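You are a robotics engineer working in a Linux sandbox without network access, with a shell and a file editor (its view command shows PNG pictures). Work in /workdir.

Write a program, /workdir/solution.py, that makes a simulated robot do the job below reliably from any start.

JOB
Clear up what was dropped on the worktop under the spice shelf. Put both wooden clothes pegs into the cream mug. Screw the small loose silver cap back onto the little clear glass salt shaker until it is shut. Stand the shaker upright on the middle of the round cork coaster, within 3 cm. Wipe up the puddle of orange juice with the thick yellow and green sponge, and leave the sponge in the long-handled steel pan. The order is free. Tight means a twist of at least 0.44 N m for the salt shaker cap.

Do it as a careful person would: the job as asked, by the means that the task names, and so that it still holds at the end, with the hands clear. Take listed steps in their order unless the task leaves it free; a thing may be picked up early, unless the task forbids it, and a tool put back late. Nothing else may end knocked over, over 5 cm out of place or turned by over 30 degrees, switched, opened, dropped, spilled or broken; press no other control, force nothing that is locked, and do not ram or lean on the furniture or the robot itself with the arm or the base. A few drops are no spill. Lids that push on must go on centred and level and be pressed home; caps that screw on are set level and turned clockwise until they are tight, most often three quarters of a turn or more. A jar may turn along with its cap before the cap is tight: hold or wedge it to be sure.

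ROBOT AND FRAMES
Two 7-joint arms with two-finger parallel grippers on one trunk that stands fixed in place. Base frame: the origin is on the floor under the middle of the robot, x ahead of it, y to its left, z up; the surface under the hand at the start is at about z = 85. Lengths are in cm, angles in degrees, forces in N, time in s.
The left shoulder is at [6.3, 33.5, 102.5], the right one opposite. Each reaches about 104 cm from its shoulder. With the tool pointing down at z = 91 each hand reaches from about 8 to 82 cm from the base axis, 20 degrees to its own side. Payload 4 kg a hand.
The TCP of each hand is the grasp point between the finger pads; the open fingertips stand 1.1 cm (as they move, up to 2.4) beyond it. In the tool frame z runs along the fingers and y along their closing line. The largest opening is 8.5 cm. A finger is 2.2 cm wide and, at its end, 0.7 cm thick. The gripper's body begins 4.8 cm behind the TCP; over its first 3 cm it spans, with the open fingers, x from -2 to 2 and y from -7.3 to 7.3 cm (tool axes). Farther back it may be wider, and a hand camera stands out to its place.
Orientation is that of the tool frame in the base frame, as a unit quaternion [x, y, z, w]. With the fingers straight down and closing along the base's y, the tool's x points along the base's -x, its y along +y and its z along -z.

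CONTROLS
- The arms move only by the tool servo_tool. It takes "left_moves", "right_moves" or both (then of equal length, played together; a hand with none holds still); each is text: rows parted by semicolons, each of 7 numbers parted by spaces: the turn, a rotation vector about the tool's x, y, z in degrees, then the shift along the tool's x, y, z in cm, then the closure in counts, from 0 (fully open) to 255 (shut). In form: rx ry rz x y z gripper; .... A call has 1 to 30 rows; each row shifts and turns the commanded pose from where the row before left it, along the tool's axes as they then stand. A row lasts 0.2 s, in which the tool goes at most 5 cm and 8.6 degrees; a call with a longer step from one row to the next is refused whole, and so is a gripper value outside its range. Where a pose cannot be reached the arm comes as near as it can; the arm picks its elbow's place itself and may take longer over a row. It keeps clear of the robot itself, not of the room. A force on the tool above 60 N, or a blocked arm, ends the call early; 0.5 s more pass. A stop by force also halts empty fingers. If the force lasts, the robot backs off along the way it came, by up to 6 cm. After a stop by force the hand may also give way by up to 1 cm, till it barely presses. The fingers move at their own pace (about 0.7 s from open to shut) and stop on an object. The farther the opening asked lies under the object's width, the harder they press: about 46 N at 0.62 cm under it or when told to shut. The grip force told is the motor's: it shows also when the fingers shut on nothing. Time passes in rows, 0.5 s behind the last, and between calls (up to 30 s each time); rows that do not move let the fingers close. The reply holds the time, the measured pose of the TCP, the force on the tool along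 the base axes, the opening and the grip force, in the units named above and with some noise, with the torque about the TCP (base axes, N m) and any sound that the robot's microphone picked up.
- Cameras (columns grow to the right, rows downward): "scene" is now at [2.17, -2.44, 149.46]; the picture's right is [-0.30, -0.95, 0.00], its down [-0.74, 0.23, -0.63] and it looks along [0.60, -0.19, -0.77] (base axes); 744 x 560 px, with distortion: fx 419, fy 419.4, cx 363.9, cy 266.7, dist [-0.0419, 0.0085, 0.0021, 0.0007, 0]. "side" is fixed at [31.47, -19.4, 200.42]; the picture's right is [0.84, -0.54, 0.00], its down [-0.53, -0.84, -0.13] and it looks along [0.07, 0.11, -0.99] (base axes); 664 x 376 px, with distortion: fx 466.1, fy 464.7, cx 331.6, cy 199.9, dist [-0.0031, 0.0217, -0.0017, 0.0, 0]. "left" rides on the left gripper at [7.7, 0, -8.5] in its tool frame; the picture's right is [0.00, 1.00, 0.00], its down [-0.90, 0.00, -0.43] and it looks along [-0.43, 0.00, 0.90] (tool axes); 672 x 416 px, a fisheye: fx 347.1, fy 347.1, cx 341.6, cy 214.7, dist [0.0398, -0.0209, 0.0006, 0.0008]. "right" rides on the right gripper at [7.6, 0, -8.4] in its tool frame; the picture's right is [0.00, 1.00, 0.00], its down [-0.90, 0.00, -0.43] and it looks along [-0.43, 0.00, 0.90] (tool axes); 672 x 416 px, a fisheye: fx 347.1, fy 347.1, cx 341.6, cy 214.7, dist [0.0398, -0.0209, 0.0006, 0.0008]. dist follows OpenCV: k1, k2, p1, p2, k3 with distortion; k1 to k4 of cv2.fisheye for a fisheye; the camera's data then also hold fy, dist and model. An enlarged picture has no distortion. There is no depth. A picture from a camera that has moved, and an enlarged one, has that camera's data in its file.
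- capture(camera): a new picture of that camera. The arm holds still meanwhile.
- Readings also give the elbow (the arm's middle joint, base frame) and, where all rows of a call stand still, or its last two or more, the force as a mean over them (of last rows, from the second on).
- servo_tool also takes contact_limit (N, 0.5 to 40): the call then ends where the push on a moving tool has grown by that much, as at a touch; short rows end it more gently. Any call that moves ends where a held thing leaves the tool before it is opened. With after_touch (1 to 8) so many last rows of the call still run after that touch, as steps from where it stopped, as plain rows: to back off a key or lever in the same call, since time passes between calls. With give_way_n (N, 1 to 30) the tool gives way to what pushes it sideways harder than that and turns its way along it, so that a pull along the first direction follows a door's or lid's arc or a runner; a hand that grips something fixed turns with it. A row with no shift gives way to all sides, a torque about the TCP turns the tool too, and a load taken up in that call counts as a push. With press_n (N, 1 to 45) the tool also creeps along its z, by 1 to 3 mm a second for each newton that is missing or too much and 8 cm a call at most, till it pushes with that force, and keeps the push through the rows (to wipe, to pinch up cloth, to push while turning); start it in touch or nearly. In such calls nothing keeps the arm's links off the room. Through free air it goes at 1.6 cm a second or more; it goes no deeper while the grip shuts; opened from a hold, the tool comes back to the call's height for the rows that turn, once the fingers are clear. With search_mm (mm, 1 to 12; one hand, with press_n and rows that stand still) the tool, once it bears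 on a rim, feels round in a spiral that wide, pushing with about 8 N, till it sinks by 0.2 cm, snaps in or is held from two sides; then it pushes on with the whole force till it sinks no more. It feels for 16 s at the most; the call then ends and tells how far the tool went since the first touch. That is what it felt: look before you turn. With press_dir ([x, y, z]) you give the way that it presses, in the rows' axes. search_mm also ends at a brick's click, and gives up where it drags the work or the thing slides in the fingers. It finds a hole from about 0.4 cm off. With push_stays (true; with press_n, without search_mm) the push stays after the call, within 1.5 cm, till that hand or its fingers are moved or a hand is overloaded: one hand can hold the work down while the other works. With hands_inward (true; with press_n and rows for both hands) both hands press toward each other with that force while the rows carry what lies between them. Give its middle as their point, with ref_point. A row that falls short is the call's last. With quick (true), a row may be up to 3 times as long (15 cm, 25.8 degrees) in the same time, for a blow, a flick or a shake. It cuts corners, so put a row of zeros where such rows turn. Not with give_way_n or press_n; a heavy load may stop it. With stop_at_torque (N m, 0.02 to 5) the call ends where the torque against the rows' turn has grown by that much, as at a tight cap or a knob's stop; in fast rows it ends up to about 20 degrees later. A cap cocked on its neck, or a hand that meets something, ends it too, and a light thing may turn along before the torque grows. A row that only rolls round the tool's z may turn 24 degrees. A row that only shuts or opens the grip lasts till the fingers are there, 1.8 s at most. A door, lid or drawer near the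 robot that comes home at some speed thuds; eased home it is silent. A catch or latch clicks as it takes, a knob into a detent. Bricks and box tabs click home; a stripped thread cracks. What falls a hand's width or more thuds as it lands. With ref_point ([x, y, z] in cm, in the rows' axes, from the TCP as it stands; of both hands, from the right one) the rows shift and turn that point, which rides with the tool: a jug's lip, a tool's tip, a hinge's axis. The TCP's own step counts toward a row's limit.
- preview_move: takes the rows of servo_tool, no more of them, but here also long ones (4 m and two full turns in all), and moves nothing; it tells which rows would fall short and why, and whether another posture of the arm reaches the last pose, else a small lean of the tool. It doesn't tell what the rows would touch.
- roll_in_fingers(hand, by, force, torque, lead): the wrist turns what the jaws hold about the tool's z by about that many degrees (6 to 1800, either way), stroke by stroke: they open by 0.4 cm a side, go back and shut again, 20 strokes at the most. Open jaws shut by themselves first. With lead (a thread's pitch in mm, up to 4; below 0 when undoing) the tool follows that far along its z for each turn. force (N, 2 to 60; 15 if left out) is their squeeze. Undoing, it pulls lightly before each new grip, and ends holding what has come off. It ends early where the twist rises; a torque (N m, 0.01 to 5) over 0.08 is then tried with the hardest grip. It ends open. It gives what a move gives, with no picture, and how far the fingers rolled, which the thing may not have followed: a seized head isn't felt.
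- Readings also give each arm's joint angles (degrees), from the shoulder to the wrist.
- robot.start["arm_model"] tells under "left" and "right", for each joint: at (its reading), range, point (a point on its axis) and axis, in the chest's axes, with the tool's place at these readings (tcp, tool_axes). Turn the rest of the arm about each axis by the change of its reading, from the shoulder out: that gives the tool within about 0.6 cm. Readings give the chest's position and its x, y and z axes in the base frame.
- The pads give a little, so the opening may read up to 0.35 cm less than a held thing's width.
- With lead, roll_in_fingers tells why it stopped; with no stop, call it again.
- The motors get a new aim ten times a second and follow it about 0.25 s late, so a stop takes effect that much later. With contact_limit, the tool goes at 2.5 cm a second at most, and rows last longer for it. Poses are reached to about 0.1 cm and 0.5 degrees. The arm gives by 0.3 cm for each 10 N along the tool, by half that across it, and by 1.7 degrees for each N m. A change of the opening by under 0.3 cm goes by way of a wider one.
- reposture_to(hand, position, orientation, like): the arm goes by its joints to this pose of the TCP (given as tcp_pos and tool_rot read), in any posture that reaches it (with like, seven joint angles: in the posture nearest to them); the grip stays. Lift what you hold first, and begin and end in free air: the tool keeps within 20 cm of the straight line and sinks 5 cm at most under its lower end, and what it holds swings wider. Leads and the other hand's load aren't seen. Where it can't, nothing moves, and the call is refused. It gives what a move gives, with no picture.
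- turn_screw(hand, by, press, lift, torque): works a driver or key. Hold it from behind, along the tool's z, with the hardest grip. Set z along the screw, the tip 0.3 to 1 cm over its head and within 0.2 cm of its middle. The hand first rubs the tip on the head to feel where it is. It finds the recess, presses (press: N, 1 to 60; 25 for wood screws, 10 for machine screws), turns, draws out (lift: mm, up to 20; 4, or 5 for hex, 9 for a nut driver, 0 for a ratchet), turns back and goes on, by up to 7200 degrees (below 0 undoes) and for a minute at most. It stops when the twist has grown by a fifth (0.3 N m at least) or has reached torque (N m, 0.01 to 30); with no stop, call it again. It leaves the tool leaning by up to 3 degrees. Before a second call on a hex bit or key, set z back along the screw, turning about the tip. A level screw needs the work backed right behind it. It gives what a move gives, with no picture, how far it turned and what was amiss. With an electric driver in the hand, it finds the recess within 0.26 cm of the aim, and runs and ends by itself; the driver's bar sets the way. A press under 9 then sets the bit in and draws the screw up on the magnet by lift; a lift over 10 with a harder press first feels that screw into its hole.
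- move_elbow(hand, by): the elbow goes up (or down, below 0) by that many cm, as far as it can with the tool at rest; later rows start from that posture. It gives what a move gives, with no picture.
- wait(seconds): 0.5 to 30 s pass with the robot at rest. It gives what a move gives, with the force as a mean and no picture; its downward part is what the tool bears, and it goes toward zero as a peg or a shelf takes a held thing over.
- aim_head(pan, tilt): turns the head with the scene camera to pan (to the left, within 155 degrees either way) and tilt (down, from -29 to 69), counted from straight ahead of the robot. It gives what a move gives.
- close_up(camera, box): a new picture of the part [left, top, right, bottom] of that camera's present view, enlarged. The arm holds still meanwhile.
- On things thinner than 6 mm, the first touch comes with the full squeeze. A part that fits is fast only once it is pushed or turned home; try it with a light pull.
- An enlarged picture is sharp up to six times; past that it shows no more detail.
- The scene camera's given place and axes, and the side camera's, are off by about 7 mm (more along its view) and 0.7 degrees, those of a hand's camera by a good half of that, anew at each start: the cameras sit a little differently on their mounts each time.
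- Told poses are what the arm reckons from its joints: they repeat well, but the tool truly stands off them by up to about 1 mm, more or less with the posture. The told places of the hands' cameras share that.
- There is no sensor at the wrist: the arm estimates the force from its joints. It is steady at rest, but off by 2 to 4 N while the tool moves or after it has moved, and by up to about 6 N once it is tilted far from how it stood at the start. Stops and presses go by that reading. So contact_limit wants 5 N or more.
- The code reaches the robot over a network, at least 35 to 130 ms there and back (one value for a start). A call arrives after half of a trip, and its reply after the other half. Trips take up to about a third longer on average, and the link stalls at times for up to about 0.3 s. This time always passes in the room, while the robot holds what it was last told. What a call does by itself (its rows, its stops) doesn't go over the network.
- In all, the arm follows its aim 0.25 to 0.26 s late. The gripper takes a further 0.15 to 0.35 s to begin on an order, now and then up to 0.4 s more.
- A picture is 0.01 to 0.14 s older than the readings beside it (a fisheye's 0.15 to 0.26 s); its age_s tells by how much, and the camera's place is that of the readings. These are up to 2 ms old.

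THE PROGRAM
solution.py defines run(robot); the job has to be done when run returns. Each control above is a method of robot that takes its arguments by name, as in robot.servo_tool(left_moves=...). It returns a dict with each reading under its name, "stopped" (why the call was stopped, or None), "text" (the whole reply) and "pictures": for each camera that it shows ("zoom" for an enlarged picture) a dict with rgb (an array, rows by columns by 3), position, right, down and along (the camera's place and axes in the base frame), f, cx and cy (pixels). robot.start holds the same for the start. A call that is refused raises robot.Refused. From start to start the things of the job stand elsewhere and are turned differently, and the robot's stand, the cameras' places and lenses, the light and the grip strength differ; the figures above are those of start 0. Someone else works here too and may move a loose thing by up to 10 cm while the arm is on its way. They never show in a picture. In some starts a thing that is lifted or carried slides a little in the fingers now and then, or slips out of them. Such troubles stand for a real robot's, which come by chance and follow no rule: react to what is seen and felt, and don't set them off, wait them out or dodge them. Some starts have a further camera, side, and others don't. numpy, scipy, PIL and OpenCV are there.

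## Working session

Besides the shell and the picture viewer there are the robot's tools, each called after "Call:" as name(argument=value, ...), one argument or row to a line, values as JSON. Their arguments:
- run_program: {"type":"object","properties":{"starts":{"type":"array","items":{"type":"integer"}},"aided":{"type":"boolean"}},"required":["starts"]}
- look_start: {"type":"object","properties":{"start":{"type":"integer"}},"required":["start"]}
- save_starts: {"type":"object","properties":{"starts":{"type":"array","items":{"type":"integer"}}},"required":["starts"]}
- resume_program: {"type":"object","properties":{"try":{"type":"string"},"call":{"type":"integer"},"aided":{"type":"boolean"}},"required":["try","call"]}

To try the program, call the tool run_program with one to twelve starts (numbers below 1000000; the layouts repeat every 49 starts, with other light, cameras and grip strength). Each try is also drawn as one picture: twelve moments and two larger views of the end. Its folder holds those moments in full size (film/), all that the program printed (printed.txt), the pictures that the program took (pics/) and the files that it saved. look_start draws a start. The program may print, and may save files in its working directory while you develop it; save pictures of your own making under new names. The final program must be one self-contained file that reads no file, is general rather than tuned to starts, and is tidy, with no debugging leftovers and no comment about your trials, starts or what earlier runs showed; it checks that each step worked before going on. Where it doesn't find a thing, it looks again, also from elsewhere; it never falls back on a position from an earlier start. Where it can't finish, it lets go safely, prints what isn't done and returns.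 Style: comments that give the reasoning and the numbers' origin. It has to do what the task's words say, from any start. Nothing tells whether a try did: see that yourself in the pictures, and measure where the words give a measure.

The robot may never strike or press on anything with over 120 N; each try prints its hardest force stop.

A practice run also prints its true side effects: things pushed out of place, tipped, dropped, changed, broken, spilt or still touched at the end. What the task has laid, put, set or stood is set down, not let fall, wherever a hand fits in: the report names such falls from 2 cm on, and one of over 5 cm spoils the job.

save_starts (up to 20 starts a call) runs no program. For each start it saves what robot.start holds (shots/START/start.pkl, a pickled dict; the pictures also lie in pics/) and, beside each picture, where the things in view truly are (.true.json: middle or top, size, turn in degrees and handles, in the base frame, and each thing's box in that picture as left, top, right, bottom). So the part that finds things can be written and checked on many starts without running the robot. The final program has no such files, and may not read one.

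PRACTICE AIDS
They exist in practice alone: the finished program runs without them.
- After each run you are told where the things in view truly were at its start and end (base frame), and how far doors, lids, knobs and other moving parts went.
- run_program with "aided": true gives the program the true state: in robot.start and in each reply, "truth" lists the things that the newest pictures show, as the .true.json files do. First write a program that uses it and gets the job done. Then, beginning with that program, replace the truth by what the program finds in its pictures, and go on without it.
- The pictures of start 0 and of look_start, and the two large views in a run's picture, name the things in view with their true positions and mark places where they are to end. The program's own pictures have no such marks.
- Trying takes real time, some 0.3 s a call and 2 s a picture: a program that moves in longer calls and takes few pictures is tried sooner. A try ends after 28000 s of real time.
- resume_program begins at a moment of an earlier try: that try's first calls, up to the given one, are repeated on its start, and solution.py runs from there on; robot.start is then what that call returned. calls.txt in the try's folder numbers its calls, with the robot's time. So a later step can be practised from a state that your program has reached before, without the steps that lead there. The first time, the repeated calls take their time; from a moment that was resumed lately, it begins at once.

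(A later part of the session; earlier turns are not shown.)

```bash
cd /workdir/tmp; export OMP_NUM_THREADS=1; python3 t6.py peg $(cd ../runs; ls -d 030* 031*);  python3 t6.py cap,sponge $(cd ../runs; ls -d 030* 031*) | cut -c1-220
```

```text
030_start0 58 peg l L45 F46 w0.80 in[1.2 0.1 4.2]: 0.80 [1.2 0.2 4.3] 0.80 [1.3 0.2 4.2]
030_start0 82 peg r L30 F46 w0.84 in[1.7 0.2 3.7]: 0.84 0.80 [1.8 0.2 3.7] 0.80 [1.8 0.2 3.7]
030_start1 52 peg l L45 F45 w1.32 in[ 1.2 -0.3  4.3]: 1.32 [ 1.3 -0.3  4.4] 1.32 [ 1.3 -0.3  4.3]
030_start1 75 peg l L30 F45 w1.32 in[ 1.9 -0.3  3.8]: 1.32 [ 1.9 -0.3  3.8] 1.32 [ 2.  -0.3  3.8]
030_start2 329 peg l L30 F41 w0.84 in[1.8 0.3 3.7]: 0.84 [1.8 0.3 3.8] 0.84 [1.8 0.2 3.7]
030_start2 349 peg l L30 F40 w1.32 in[ 1.8 -0.3  3.8]: 1.32 [ 1.9 -0.2  3.8] [ 1.9 -0.3  3.8] 1.32 [ 1.9 -0.2  3.8]
030_start4 52 peg r L45 F36 w1.31 in[ 1.1 -0.2  4.2]: 1.31 [ 1.  -0.3  4.1] 1.31 [ 0.9 -0.3  4.1]
030_start4 76 peg r L45 F36 w1.31 in[ 1.1 -0.3  4.2]: 1.31 [ 1.1 -0.3  4.2] 1.31 [ 1.1 -0.3  4.2]
030_start5 60 peg l L30 F38 w0.88 in[1.8 0.1 3.6]: 0.88 [1.8 0.3 3.6] 0.88 0.85 [2.  0.2 3.7]
030_start5 82 peg l L45 F38 w0.85 in[1.  0.2 4.1]: 0.85 [1.1 0.1 4.1] 0.85 [1.1 0.2 4.1]
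030_start6 55 peg l L30 F43 w1.31 in[ 1.9 -0.2  3.7]: 1.31 [ 2.  -0.3  3.7] 1.31 [ 1.9 -0.2  3.7]
030_start6 78 peg l L45 F42 w0.85 in[1.2 0.2 4.1]: 0.85 [1.2 0.3 4.1] 0.85 [1.3 0.2 4.1]
031_start10 58 peg r L45 F34 w0.84 in[1.  0.1 4.1]: 0.84 [1.  0.2 4.1] 0.84 0.75 [1.2 0.2 4.3]
031_start10 357 peg l L30 F33 w0.99 in[ 0.8 -0.3  3.2]: 0.99 [ 0.9 -0.   3.3] 0.99 [0.9 0.  3.2]
031_start11 56 peg l L15 F32 w1.33 in[0.7 0.4 2.6]: 1.33 [0.7 0.2 2.6] 1.33 [0.8 0.3 2.6]
031_start11 78 peg l L0 F32 w1.33 in[ 2.8 -0.2  2.1]: 1.33 [ 2.7 -0.2  2.1] 1.33 [ 2.8 -0.2  2.1] [ 2.7 -0.2  2.1]
031_start12 57 peg l L30 F36 w1.33 in[ 1.8 -0.2  3.7]: 1.33 [ 1.8 -0.2  3.7] 1.33 [ 1.8 -0.2  3.7] [ 1.8 -0.3  3.7]
031_start12 134 peg l L30 F36 w1.33 in[ 2.  -0.4  3.8]: 1.33 [ 2.  -0.2  3.7] 1.33 [ 2.  -0.3  3.8]
031_start15 116 peg l L30 F37 w1.32 in[ 1.8 -0.2  3.7]: 1.32 [ 1.7 -0.1  3.7] [ 1.7 -0.2  3.7] 1.32 [ 1.7 -0.2  3.7]
031_start15 160 peg r L0 F38 w1.32 in[ 2.8 -0.2  2.1]: 1.32 [ 2.8 -0.2  2.1] 1.32 [ 2.8 -0.2  2.1]
031_start16 60 peg l L45 F42 w1.32 in[ 1.2 -0.3  4.2]: 1.32 [ 1.3 -0.2  4.5] 1.32 [ 1.3 -0.2  4.6]
031_start16 82 peg r L30 F42 w1.32 in[ 1.6 -0.4  4.1]: 1.32 [ 1.6 -0.2  4.2] 1.32 [ 1.6 -0.2  4.2]
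031_start25 61 peg l L45 F43 w1.33 in[ 1.2 -0.1  4.2]: 1.33 [ 1.2 -0.3  4.3] [ 1.2 -0.4  4.3] 1.33 [ 1.3 -0.2  4.3] [ 1.3 -0.3  4.3]
031_start25 142 peg l L45 F43 w1.33 in[ 1.3 -0.2  4.3]: 1.33 [ 1.3 -0.3  4.4] 1.33 [ 1.4 -0.3  4.4] 1.33 [ 1.3 -0.3  4.3] 1.33 [ 1.4 -0.3  4.3]
031_start25 334 peg l L45 F43 w0.88 in[ 1.  -0.1  4. ]: 0.88 [ 1.  -0.2  4.1] 0.88 [ 1.1 -0.2  4.1]
031_start26 70 peg r L45 F44 w1.33 in[ 1.2 -0.1  4.3]: 1.33 [ 1.3 -0.3  4.5] 1.33 [ 1.3 -0.3  4.5]
031_start26 94 peg r L30 F45 w1.33 in[ 1.8 -0.3  3.8]: 1.33 [ 1.8 -0.2  3.8] 1.33 [ 1.8 -0.3  3.8]
031_start27 64 peg l L45 F40 w1.33 in[ 1.2 -0.1  4.3]: 1.33 [ 1.1 -0.2  4.3] 1.33 [ 1.1 -0.2  4.4]
031_start29 64 peg r L45 F42 w1.32 in[ 1.3 -0.2  4.3]: 1.32 [ 1.3 -0.1  4.2] 1.32 [ 1.3 -0.1  4.2]
031_start29 88 peg r L45 F42 w0.84 in[1.1 0.2 4.1]: 0.84 [1.1 0.2 4.1] 0.84 [1.1 0.3 4.1] [1.1 0.4 4.1]
031_start7 54 peg r L30 F38 w1.31 in[ 1.9 -0.1  3.8]: 1.31 [ 1.7 -0.3  3.9] [ 1.8 -0.2  3.9] 1.31 [ 1.8 -0.1  4. ] [ 1.8 -0.1  3.9]
031_start7 78 peg r L15 F38 w1.31 in[ 2.5 -0.   3. ]: 1.31 [ 2.6 -0.2  3.2] 1.31 [ 2.5 -0.2  3.2]
031_start8 54 peg r L0 F36 w1.32 in[ 2.8 -0.2  2.1]: 1.32 [ 2.8 -0.2  2.2] 1.32 [ 2.8 -0.2  2.2]
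031_start8 77 peg l L45 F36 w1.32 in[ 1.2 -0.2  4.2]: 1.32 [ 1.3 -0.2  4.2] 1.32 [ 1.2 -0.3  4.2]
031_start9 104 peg l L15 F44 w1.32 in[ 2.3 -0.3  3.1]: 1.32 [ 2.3 -0.2  3.2] 1.32 [ 2.3 -0.3  3.2]
031_start9 259 peg l L15 F44 w1.32 in[ 2.4 -0.3  3. ]: 1.32 [ 2.4 -0.3  3. ] 1.32 [ 2.4 -0.2  2.9]
030_start0 105 sponge r L15 F5 w3.84 in[-0.2  0.   2.4]: 3.79 [-0.3 -0.1  3.1] [-0.3  0.   3.1] 3.79 3.84 3.79 [-0.4 -0.1  3. ] 3.79 3.84
030_start0 176 cap r L0 F46 w3.64 in[0.1 0.1 1.7]: 3.64 [ 0.  -0.   1.7]t0 3.64 [ 0.  -0.   1.8]t0 3.64 3.60
030_start0 342 sponge r L15 F5 w4.05 in[-0.2  0.   2.4]: 4.00 [-0.4 -0.   3. ] 4.00 [-0.3 -0.   2.8]
030_start1 96 sponge r L30 F4 w4.03 in[-0.5  0.1  2.3]: 4.01 [-0.5  0.   2.9] [-0.5  0.   2.8] 4.01 4.03 4.08 4.01 [-0.6 -0.   2.9] [-0.5  0.1  2.8] 4.01 [-0.6  0.   2.9] 4.01 [-0.5 -0.   2.8]
030_start1 132 cap l L0 F45 w3.65 in[ 0.1 -0.   1.8]: 3.65 [ 0.1 -0.   1.9]t0 [ 0.1 -0.   1.8]t0 3.65 [ 0.1 -0.   1.8]t0 3.65
030_start2 370 sponge r L30 F5 w4.08 in[ 0.5 -0.1  2.2]: 4.00 [0.7 0.1 2.8] [0.6 0.  2.9] 4.00 4.05 4.08 4.00 [0.6 0.1 2.8] [0.5 0.1 2.8] 4.00 [0.5 0.1 2.9] 4.00 [0.6 0.1 2.8] [0.5 0.1 2.8]
030_start2 456 cap r L0 F40 w3.65 in[-0.   0.   1.8]: 3.65 3.59 [ 0.  -0.1  1.8]t0 3.59 [ 0.  -0.   1.8]t0 3.59
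030_start4 99 sponge r L30 F4 w4.06 in[-0.5  0.1  2.3]: 4.00 [-0.5  0.   2.8] 4.00 4.03 4.06 4.00 [-0.6 -0.   2.8] 4.00 [-0.6  0.   2.8] 4.00 [-0.5  0.1  2.8]
030_start4 135 cap l L0 F36 w3.65 in[ 0.  -0.   1.9]: 3.65 [ 0.1 -0.   1.9]t1 [ 0.1 -0.   1.8]t1 3.65 [ 0.  -0.   1.9]t0 3.65
030_start5 107 sponge r L15 F5 w4.00 in[-0.4  0.1  2.2]: 3.96 [-0.4  0.1  2.8] 3.96 4.00 4.04 3.96 [-0.4  0.   2.8] [-0.5  0.   2.9] 3.96 [-0.5  0.   2.8] 3.96 [-0.4 -0.   2.6]
030_start5 142 cap l L0 F38 w3.60 in[0.1 0.1 1.8]: 3.60 [0.1 0.  1.8]t1 3.60 [0.1 0.  1.8]t1 3.60
030_start6 102 sponge r L16 F4 w4.07 in[-0.4 -0.   2.4]: 4.00 [-0.3 -0.1  3. ] [-0.3 -0.1  3.1] 4.00 4.05 4.00 [-0.3 -0.1  3. ] 4.00 [-0.3 -0.   3. ] 4.00 [-0.3 -0.1  2.9]
030_start6 137 cap r L0 F41 w3.63 in[-0.  -0.   1.8]: 3.63 [0.  0.  1.8]t0 3.63 [ 0.  -0.   1.7]t0 3.63
031_start10 182 sponge r L15 F5 w4.03 in[-0.3 -0.1  2.4]: 4.00 [-0.4 -0.1  3. ] 4.00 4.03 4.00 [-0.4 -0.   2.9] 4.00 [-0.3  0.   3. ] 4.00 [-0.3 -0.   3. ]
031_start10 217 cap r L0 F34 w3.60 in[-0.1 -0.   1.8]: 3.60 [-0.   0.   1.9]t0 [-0.1  0.1  1.9]t0 3.60 [-0.1  0.   1.9]t0 3.60
031_start11 394 cap r L0 F33 w3.64 in[ 0.1 -0.1  1.8]: 3.64 [0.  0.1 1.9]t0 3.64 [ 0.  -0.   1.9]t0 3.64 3.60
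031_start12 156 sponge r L15 F4 w4.09 in[-0.3 -0.1  2.3]: 4.03 [-0.3 -0.   2.9] 4.03 4.09 4.13 4.03 [-0.4 -0.1  3. ] 4.03 [-0.4 -0.   2.9] 4.03 [-0.3  0.1  2.9]
031_start12 191 cap r L0 F35 w3.60 in[ 0.  -0.   1.8]: 3.60 [-0.1  0.   1.8]t0 3.60 [-0.1 -0.   1.8]t1 3.60
031_start15 250 cap r L0 F37 w3.64 in[-0.  -0.   1.8]: 3.64 [0.  0.  1.8]t0 3.64 [-0.  -0.   1.8]t0 3.64
031_start15 352 sponge r L15 F4 w4.12 in[-0.3  0.   2.2]: 4.05 [-0.4 -0.1  2.8] [-0.4 -0.1  2.9] 4.05 4.07 4.12 4.05 [-0.4 -0.1  2.8] 4.05 [-0.3 -0.   2.9] [-0.4 -0.1  2.9] 4.05 [-0.4 -0.1  2.9]
031_start16 105 sponge r L15 F6 w4.08 in[-0.2  0.1  2.4]: 4.04 [-0.2 -0.1  3. ] [-0.2 -0.   3. ] 4.04 4.08 4.04 [-0.2 -0.1  3. ] 4.04 [-0.2 -0.1  3. ] [-0.2 -0.1  2.9] 4.04 [-0.2 -0.   3. ]
031_start25 172 sponge r L28 F5 w4.05 in[-0.7  0.   2.1]: 4.01 [-0.8 -0.   2.6] 4.01 4.05 4.08 4.01 [-0.7  0.1  2.6] [-0.7 -0.   2.6] 4.01 [-0.7 -0.   2.7] 4.01 [-0.7  0.   2.6]
031_start25 210 cap r L0 F43 w3.60 in[-0.   0.1  1.8]: 3.60 [-0.1  0.1  1.5]t0 [-0.  -0.   1.5]t0 3.60 [-0.   0.   1.6]t1 3.60
031_start26 116 sponge r L28 F5 w4.03 in[-0.6 -0.1  2.4]: 3.99 [-0.7  0.1  2.9] 3.99 4.03 3.99 [-0.6  0.1  2.9] 3.99 [-0.7  0.2  3. ] 3.99 [-0.6  0.1  3. ]
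031_start27 194 sponge r L15 F5 w4.13 in[-0.3 -0.   2.3]: 4.06 [-0.3 -0.1  2.9] 4.06 4.10 4.13 4.06 [-0.3 -0.1  2.9] 4.06 [-0.4 -0.1  2.9] 4.06 [-0.3 -0.1  2.9]
031_start27 231 cap l L0 F39 w3.59 in[-0.  -0.1  1.9]: 3.59 [0. 0. 2.]t0 3.59 [ 0. -0.  2.]t0 3.59
031_start29 112 sponge r L15 F4 w4.11 in[-0.4 -0.1  2.2]: 4.08 [-0.4 -0.1  2.7] [-0.4 -0.   2.7] 4.08 4.11 4.08 [-0.4 -0.   2.7] 4.08 [-0.2 -0.1  2.7] 4.08 [-0.3 -0.1  2.7]
031_start29 147 cap l L0 F41 w3.60 in[ 0.  -0.1  1.9]: 3.60 [-0.1 -0.   1.9]t0 3.60 [-0.  -0.   1.9]t0 3.60 [-0.   0.   1.9]t0 3.60 [-0.   0.   1.9]t0 3.60
031_start7 101 sponge r L15 F5 w4.12 in[-0.2  0.   2.4]: 4.05 [-0.4 -0.   2.9] 4.05 4.07 4.12 4.05 [-0.4  0.   2.9] [-0.3  0.   3. ] 4.05 [-0.3 -0.   3. ] [-0.3  0.   3. ] 4.05 [-0.3 -0.   3. ]
031_start7 137 cap l L0 F37 w3.61 in[ 0.2 -0.   1.9]: 3.61 [0.1 0.  1.9]t1 3.61 [ 0.1 -0.   1.9]t1 3.61
031_start8 100 sponge r L15 F5 w4.05 in[-0.3 -0.   2.3]: 3.96 [-0.4 -0.   2.9] [-0.4 -0.   3. ] 3.96 4.00 4.05 3.96 [-0.5 -0.1  2.9] 3.96 [-0.3 -0.   2.9] 3.96 [-0.3  0.   2.9]
031_start8 136 cap l L0 F36 w3.61 in[-0.  -0.1  1.9]: 3.61 [-0.  -0.1  1.9]t0 3.61 [-0.  -0.1  1.9]t0 3.61
031_start9 126 cap r L0 F43 w3.60 in[-0.1 -0.   2. ]: 3.60 [-0.1 -0.1  1.9]t0 3.60 [ 0. -0.  2.]t0 [-0.1  0.   2. ]t0 3.60 [ 0. -0.  2.]t0 3.60
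031_start9 279 sponge r L15 F5 w4.04 in[-0.2  0.1  2.4]: 3.96 [-0.2  0.1  3. ] 3.96 4.00 4.04 4.08 3.96 [-0.3 -0.   3. ] [-0.2 -0.   3. ] [-0.2 -0.   3.1] 3.96 [-0.3 -0.   2.9] 3.96 [-0.3  0.1  3. ]
```

```bash
cd /workdir; wc src/*; cat src/80_hands.py
```

```text
    12    118    619 src/00_head.py
    87    374   3023 src/10_geometry.py
   157   1078   8134 src/20_arm.py
   162    884   7714 src/30_view.py
    56    349   2859 src/40_room.py
    77    558   4343 src/45_calibrate.py
   297   1802  15723 src/50_motion.py
   187   1306   9616 src/60_things.py
    91    630   4697 src/65_glass.py
   313   1971  17315 src/70_eyes.py
   279   1583  13384 src/80_hands.py
   433   2672  23665 src/85_job.py
  2151  13325 111092 total


# ---------------------------------------------------------------------------
# Picking up and setting down
# ---------------------------------------------------------------------------

class NoWay(Trouble):
    """No safe move was found; another step may make room."""


@dataclass
class Hold:
    """A thing as it stands, and the pose in which a hand takes it."""
    solid: Solid
    pose: np.ndarray
    width: float

    @property
    def load(self):
        spheres = self.solid.filling()
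        return np.c_[(spheres[:, :3] - self.pose[:3]) @ axes_of(self.pose), spheres[:, 3]]

    def level(self, xy, bottom, turns):
        """The poses that hold the thing as it stood, but at a new place and turned."""
        turn = rotation(np.outer(turns, UP))[:, :2, :2]
        return np.c_[xy + turn @ (self.pose[:2] - self.solid.xy), np.full(len(turn), self.pose[2] + bottom - self.solid.bottom),
                     turn @ self.pose[3:5], self.pose[5] + turns]


@dataclass
class Grip:
    """How the fingers take a kind of thing; all are openings in cm."""
    approach: tuple  # on the way in: the usual one, then one for tight places
    asked: float
    held: tuple      # the readings between which the thing is in the hand
    release: float


# A peg reads 1.3, or 0.85 where its tails are pinched.  The sponge is only squashed
# to 3.9, at which it pushes back with 6 N.  The pads give by up to 0.35.
GRIPS = {"peg": Grip((3.2, 2.3), 0.0, (0.5, 1.7), 2.5), "cap": Grip((5.4, 4.7), 0.0, (3.2, 3.9), 5.0),
         "shaker": Grip((6.6, 5.4), 0.0, (3.3, 4.5), 5.6), "sponge": Grip((8.2, 7.2), 3.9, (3.5, 4.5), 7.2)}
TURNS = np.arange(0.0, 360, 15)
GUARD = 9  # N; a push that ends a careful move.  The reading's own error is up to 6.


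def options(rows):
    """Columns of arrays from rows of values."""
    return [np.array(column, float) for column in zip(*rows)]


def peg_grips(peg):
    """(pose, hover, cost) rows.  A peg taken by its end, with the fingers leaning
    along it, can be lowered upright into the mug, where the hand doesn't fit.
    The nose gives a firmer hold than the thin, springy tails."""
    for end, lean, inward, camera, steep in itertools.product((0, 180), (45, 30, 15, 0), (0, 1.3, 2.6), (0, 180), (0, 1)):
        towards = peg.yaw + end
        # The pad's lowest corner comes just over the worktop, so far from the end that the pad covers it.
        corner = [1.1 if camera else -1.1, 0, tip_reach(1.3)]
        spot = np.r_[peg.xy - (3.7 - 0.02 * lean - inward) * heading(towards), peg.bottom + 0.15]
        pose = placed(make_pose(peg.xy, 0, towards + camera, lean, towards), corner, spot)
        hover = shifted(backed(pose, 2.0 if steep else 6.0), z=6.0 if steep else 1.5)
        yield pose, hover, (45 - lean) / 45 + inward / 2 + 0.5 * steep + camera / 180 + 3 * (end == 0)


def sponge_grips(sponge):
    """Across its width, with the pads' lowest corner 1.3 cm over its underside,
    so that they stay off the worktop in wiping."""
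    for end, lean, camera in itertools.product((0, 180), (0, 15, 28, 37, 45), (0, 180)):
        towards = sponge.yaw + end
        corner = [1.1 if camera else -1.1, 0, tip_reach(3.9)]
        spot = np.r_[sponge.xy - (1.1 - lean / 45) * heading(towards), sponge.bottom + 1.3 - lean / 150]
        pose = placed(make_pose(sponge.xy, 0, towards + camera, lean, towards), corner, spot)
        yield pose, shifted(backed(pose, 4.0), z=3.0 + (sponge.bottom > TABLE) * 3), lean / 45 + camera / 180 * (lean > 0)


def cap_grips(cap):
    """From straight above, since the wrist is to turn the cap about its own axis."""
    for yaw in TURNS:
        pose = make_pose(cap.xy, cap.bottom + CAP_GRIP, yaw)
        yield pose, shifted(pose, z=6.5), 0.0


def shaker_grips(shaker):
    """By the body, with the middle of the pads 4.6 cm over the foot."""
    for yaw, lean in itertools.product(TURNS, (0, 20, 40, 60)):
        pose = placed(make_pose(shaker.xy, 0, yaw, lean), [0, 0, 0.8], np.r_[shaker.xy, shaker.bottom + 4.6])
        yield pose, shifted(backed(pose, 7.0), z=2.0), abs(lean - 30) / 40


CAP_GRIP = 2.55  # the TCP's height over the cap's lower edge, with the fingertips just short of that edge
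GRIP_POSES = {"peg": peg_grips, "sponge": sponge_grips, "cap": cap_grips, "shaker": shaker_grips}


def favouring(costs, plan):
    """Costs that keep to an earlier plan's option as long as it can be done."""
    return costs - 20.0 * (np.arange(len(costs)) == (plan.option if plan else -1))


class Hands:
    """Takes and sets down things, with a look before and a check after."""

    def __init__(self, motion, eyes):
        self.motion, self.eyes = motion, eyes
        self.holds = {}

    def approach(self, plan, replan, target):
        """Goes to a plan's first pose, looks, and plans anew, until the hand waits
        at the right place: the target may be moved while the arm is on its way."""
        hand = plan.hand
        for _ in range(5):
            self.carry(hand, plan.route)
            self.eyes.check(hand, target)
            plan = replan(plan)
            if plan is None:
                raise Trouble(f"the {hand} hand finds no way to the {target} any more")
            if steps_between(self.motion.pose(hand), plan.poses[0], 1.5, 15) < 1:
                self.carry(hand, plan.poses[0])
                return plan
        raise Trouble(f"the {hand} hand does not settle at the {target}")

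    def holding(self, hand):
        hold = self.holds[hand]
        low, high = GRIPS[kind_of(hold.solid.name)].held
        return low < self.motion.opening(hand) < high and self.motion.reading[hand + "_gripper_force"] > 1.5

    def carry(self, hand, waypoints, speed=3.0, **limits):
        """A move that must get to its end, with the load still in the hand."""
        stopped = self.motion.follow(hand, waypoints, speed, **limits)
        self.keep_hold(hand)
        if stopped:
            raise Trouble(f"the {hand} hand was stopped: {stopped}")

    def keep_hold(self, hand):
        if hand in self.holds and not self.holding(hand):
            raise Trouble(f"the {self.forget(hand).solid.name} is not in the {hand} hand")

    def forget(self, hand):
        self.motion.load[hand] = NO_LOAD
        return self.holds.pop(hand)

    def feel_to(self, hand, pose, slack, limit=GUARD):
        """Goes slowly to a pose; a touch may end the move so much before it."""
        stopped = self.motion.follow(hand, pose, 0.5, contact_limit=limit)
        self.keep_hold(hand)
        if np.linalg.norm(self.motion.pose(hand)[:3] - pose[:3]) > slack:
            raise Trouble(f"the {hand} hand met something on its way in: {stopped}")

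    def bear_down(self, hand, pose):
        """Sinks until the hand touches, at most 0.6 cm below a pose.  Returns the reading
        that means a push of 7 N, for it is off by a few newtons, as shows in the air."""
        push = float(np.clip(7 + self.motion.reading[hand + "_contact_force"][2], 3, 13))
        self.motion.follow(hand, shifted(pose, z=-0.6), 0.5, contact_limit=6)
        return push

    def rub(self, hand, waypoints, push, speed):
        """Goes along the worktop with a steady push."""
        waypoints = np.array(waypoints)
        waypoints[:, 2] = self.motion.pose(hand)[2]
        self.carry(hand, waypoints, speed, press_n=push)

    # -- picking up --------------------------------------------------------

    def plan_pick(self, name, onward, hands=HANDS, earlier=None):
        """The plan for the grip that is best together with what is to follow.
        onward(plan, hold) gives the cost of the rest, which is infinite if it can't be done."""
        solid, grip = self.eyes.thing(name), GRIPS[kind_of(name)]
        poses, hovers, base_costs = options(GRIP_POSES[kind_of(name)](solid))
        touching, best = (name, "worktop", "pad", "coaster"), (np.inf, None)
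        for opening in grip.approach:
            legs = [Leg(hovers, opening), Leg(poses, opening, touching=touching),
                    *(Leg(shifted(poses, z=z), grip.held[1], None, touching, (name,)) for z in (0, 1.5))]
            for hand in hands:
                costs = favouring(base_costs, earlier)
                for _ in range(16):
                    plan = self.motion.plan(hand, legs, costs)
                    if plan is None or plan.cost + 2 > best[0]:
                        break
                    total = plan.cost + onward(plan, Hold(solid, plan.poses[1], grip.held[1]))
                    if total < best[0]:
                        best = total, plan
                    costs[np.abs(poses - poses[plan.option]).max(1) < 0.01] = np.inf
                    if earlier and best[1]:
                        break
            if best[1]:
                break
        return best[1]

    def pick(self, name, onward, hands=HANDS):
        """Returns the hand that has taken the thing."""
        plan = self.plan_pick(name, onward, hands)
        if plan is None:
            raise NoWay(f"no hand has a way to take the {name}")
        hand, grip = plan.hand, GRIPS[kind_of(name)]
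        self.motion.set_fingers(hand, plan.opening)
        plan = self.approach(plan, partial(self.plan_pick, name, onward, [hand]), name)
        if abs(self.motion.opening(hand) - plan.opening) > 0.3:
            self.motion.set_fingers(hand, plan.opening)
        self.feel_to(hand, plan.poses[1], 0.5)
        width = self.motion.set_fingers(hand, grip.asked)
        self.holds[hand] = Hold(self.eyes.things[name], self.motion.pose(hand), width)
        self.keep_hold(hand)
        del self.eyes.things[name]
        self.motion.load[hand] = self.holds[hand].load
        self.carry(hand, plan.poses[-1], 1.0)
        return hand

    # -- setting down ------------------------------------------------------

    def plan_drop(self, hand, hold, ways, touching, after=None, earlier=None):
        """A plan over (pose, hover, retreat, cost) options of where to let go."""
        poses, hovers, retreats, costs = ways
        taken, release = (hold.solid.name,), GRIPS[kind_of(hold.solid.name)].release
        legs = [Leg(hovers, hold.width, hold.load, ("worktop",), taken), Leg(poses, hold.width, hold.load, touching, taken),
                Leg(poses, release, None, touching, taken), Leg(retreats, release, None, touching, taken)]
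        return self.motion.plan(hand, legs, favouring(costs, earlier), after)

    def onward(self, ways, touching):
        """For pick(): the cost of setting the thing down afterwards."""
        def cost(plan, hold):
            rest = self.plan_drop(plan.hand, hold, ways(hold), touching, after=plan)
            return rest.cost if rest else np.inf
        return cost

    def drop(self, hand, ways, touching, target, slack):
        """Sets the load down by the best of ways(hold), in or on a target that is
        looked at on the way and again before the fingers open."""
        hold = self.holds[hand]

        def replan(earlier=None):
            return self.plan_drop(hand, hold, ways(hold), touching, earlier=earlier)

        for _ in range(3):
            plan = replan()
            if plan is None:
                raise NoWay(f"there is no way to set the {hold.solid.name} down")
            plan = self.approach(plan, replan, target)
            self.feel_to(hand, plan.poses[1], slack)
            if target is None or not self.eyes.has_left(target, hand):
                self.let_go(hand)
                self.carry(hand, plan.poses[-1], 2.0)
                return plan
            self.carry(hand, plan.poses[0], 2.0)
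        raise Trouble(f"the {target} does not stay in its place")

    def let_go(self, hand):
        self.motion.set_fingers(hand, GRIPS[kind_of(self.forget(hand).solid.name)].release)

    @staticmethod
    def standing(xy, bottom, hold):
        """Ways to stand a thing at a place, as it stood before and turned as little as may be."""
        poses = hold.level(xy, bottom, TURNS)
        return poses, shifted(poses, z=1.6), shifted(backed(poses, 6.0), z=2.0), np.abs(wrap(TURNS)) / 180

    def stand(self, hand, xy, bottom, target=None):
        hold = self.holds[hand]
        plan = self.drop(hand, partial(self.standing, xy, bottom), ("worktop", "coaster"), target, 1.2)
        solid, yaw = hold.solid, hold.solid.yaw + plan.poses[1][5] - hold.pose[5]
        self.eyes.things[solid.name] = replace(solid, yaw=yaw).at(xy, bottom)

    def put_back(self, hand):
        """Sets the load down where it was, or on the nearest free place that the hand gets to."""
        solid = self.holds[hand].solid
        places = [(solid.xy, solid.bottom)] + [(xy, TABLE) for xy in self.eyes.free_places(solid)]
        for xy, bottom in places:
            try:
                return self.stand(hand, xy, bottom)
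            except NoWay:
                continue
        self.motion.follow(hand, shifted(self.motion.pose(hand), z=-25.0), 0.5, contact_limit=6)
        self.let_go(hand)

    def back_off(self, hand):
        """An empty hand lets go of what it steadies and draws back from among the things."""
        if self.motion.reading[hand + "_gripper_force"] > 1.5:
            self.motion.set_fingers(hand, self.motion.opening(hand) + 2.4)
        pose = self.motion.pose(hand)
        if pose[2] < TABLE + 11:
            self.motion.follow(hand, shifted(backed(pose, 5.0), z=1.0), 0.5, contact_limit=GUARD)
```

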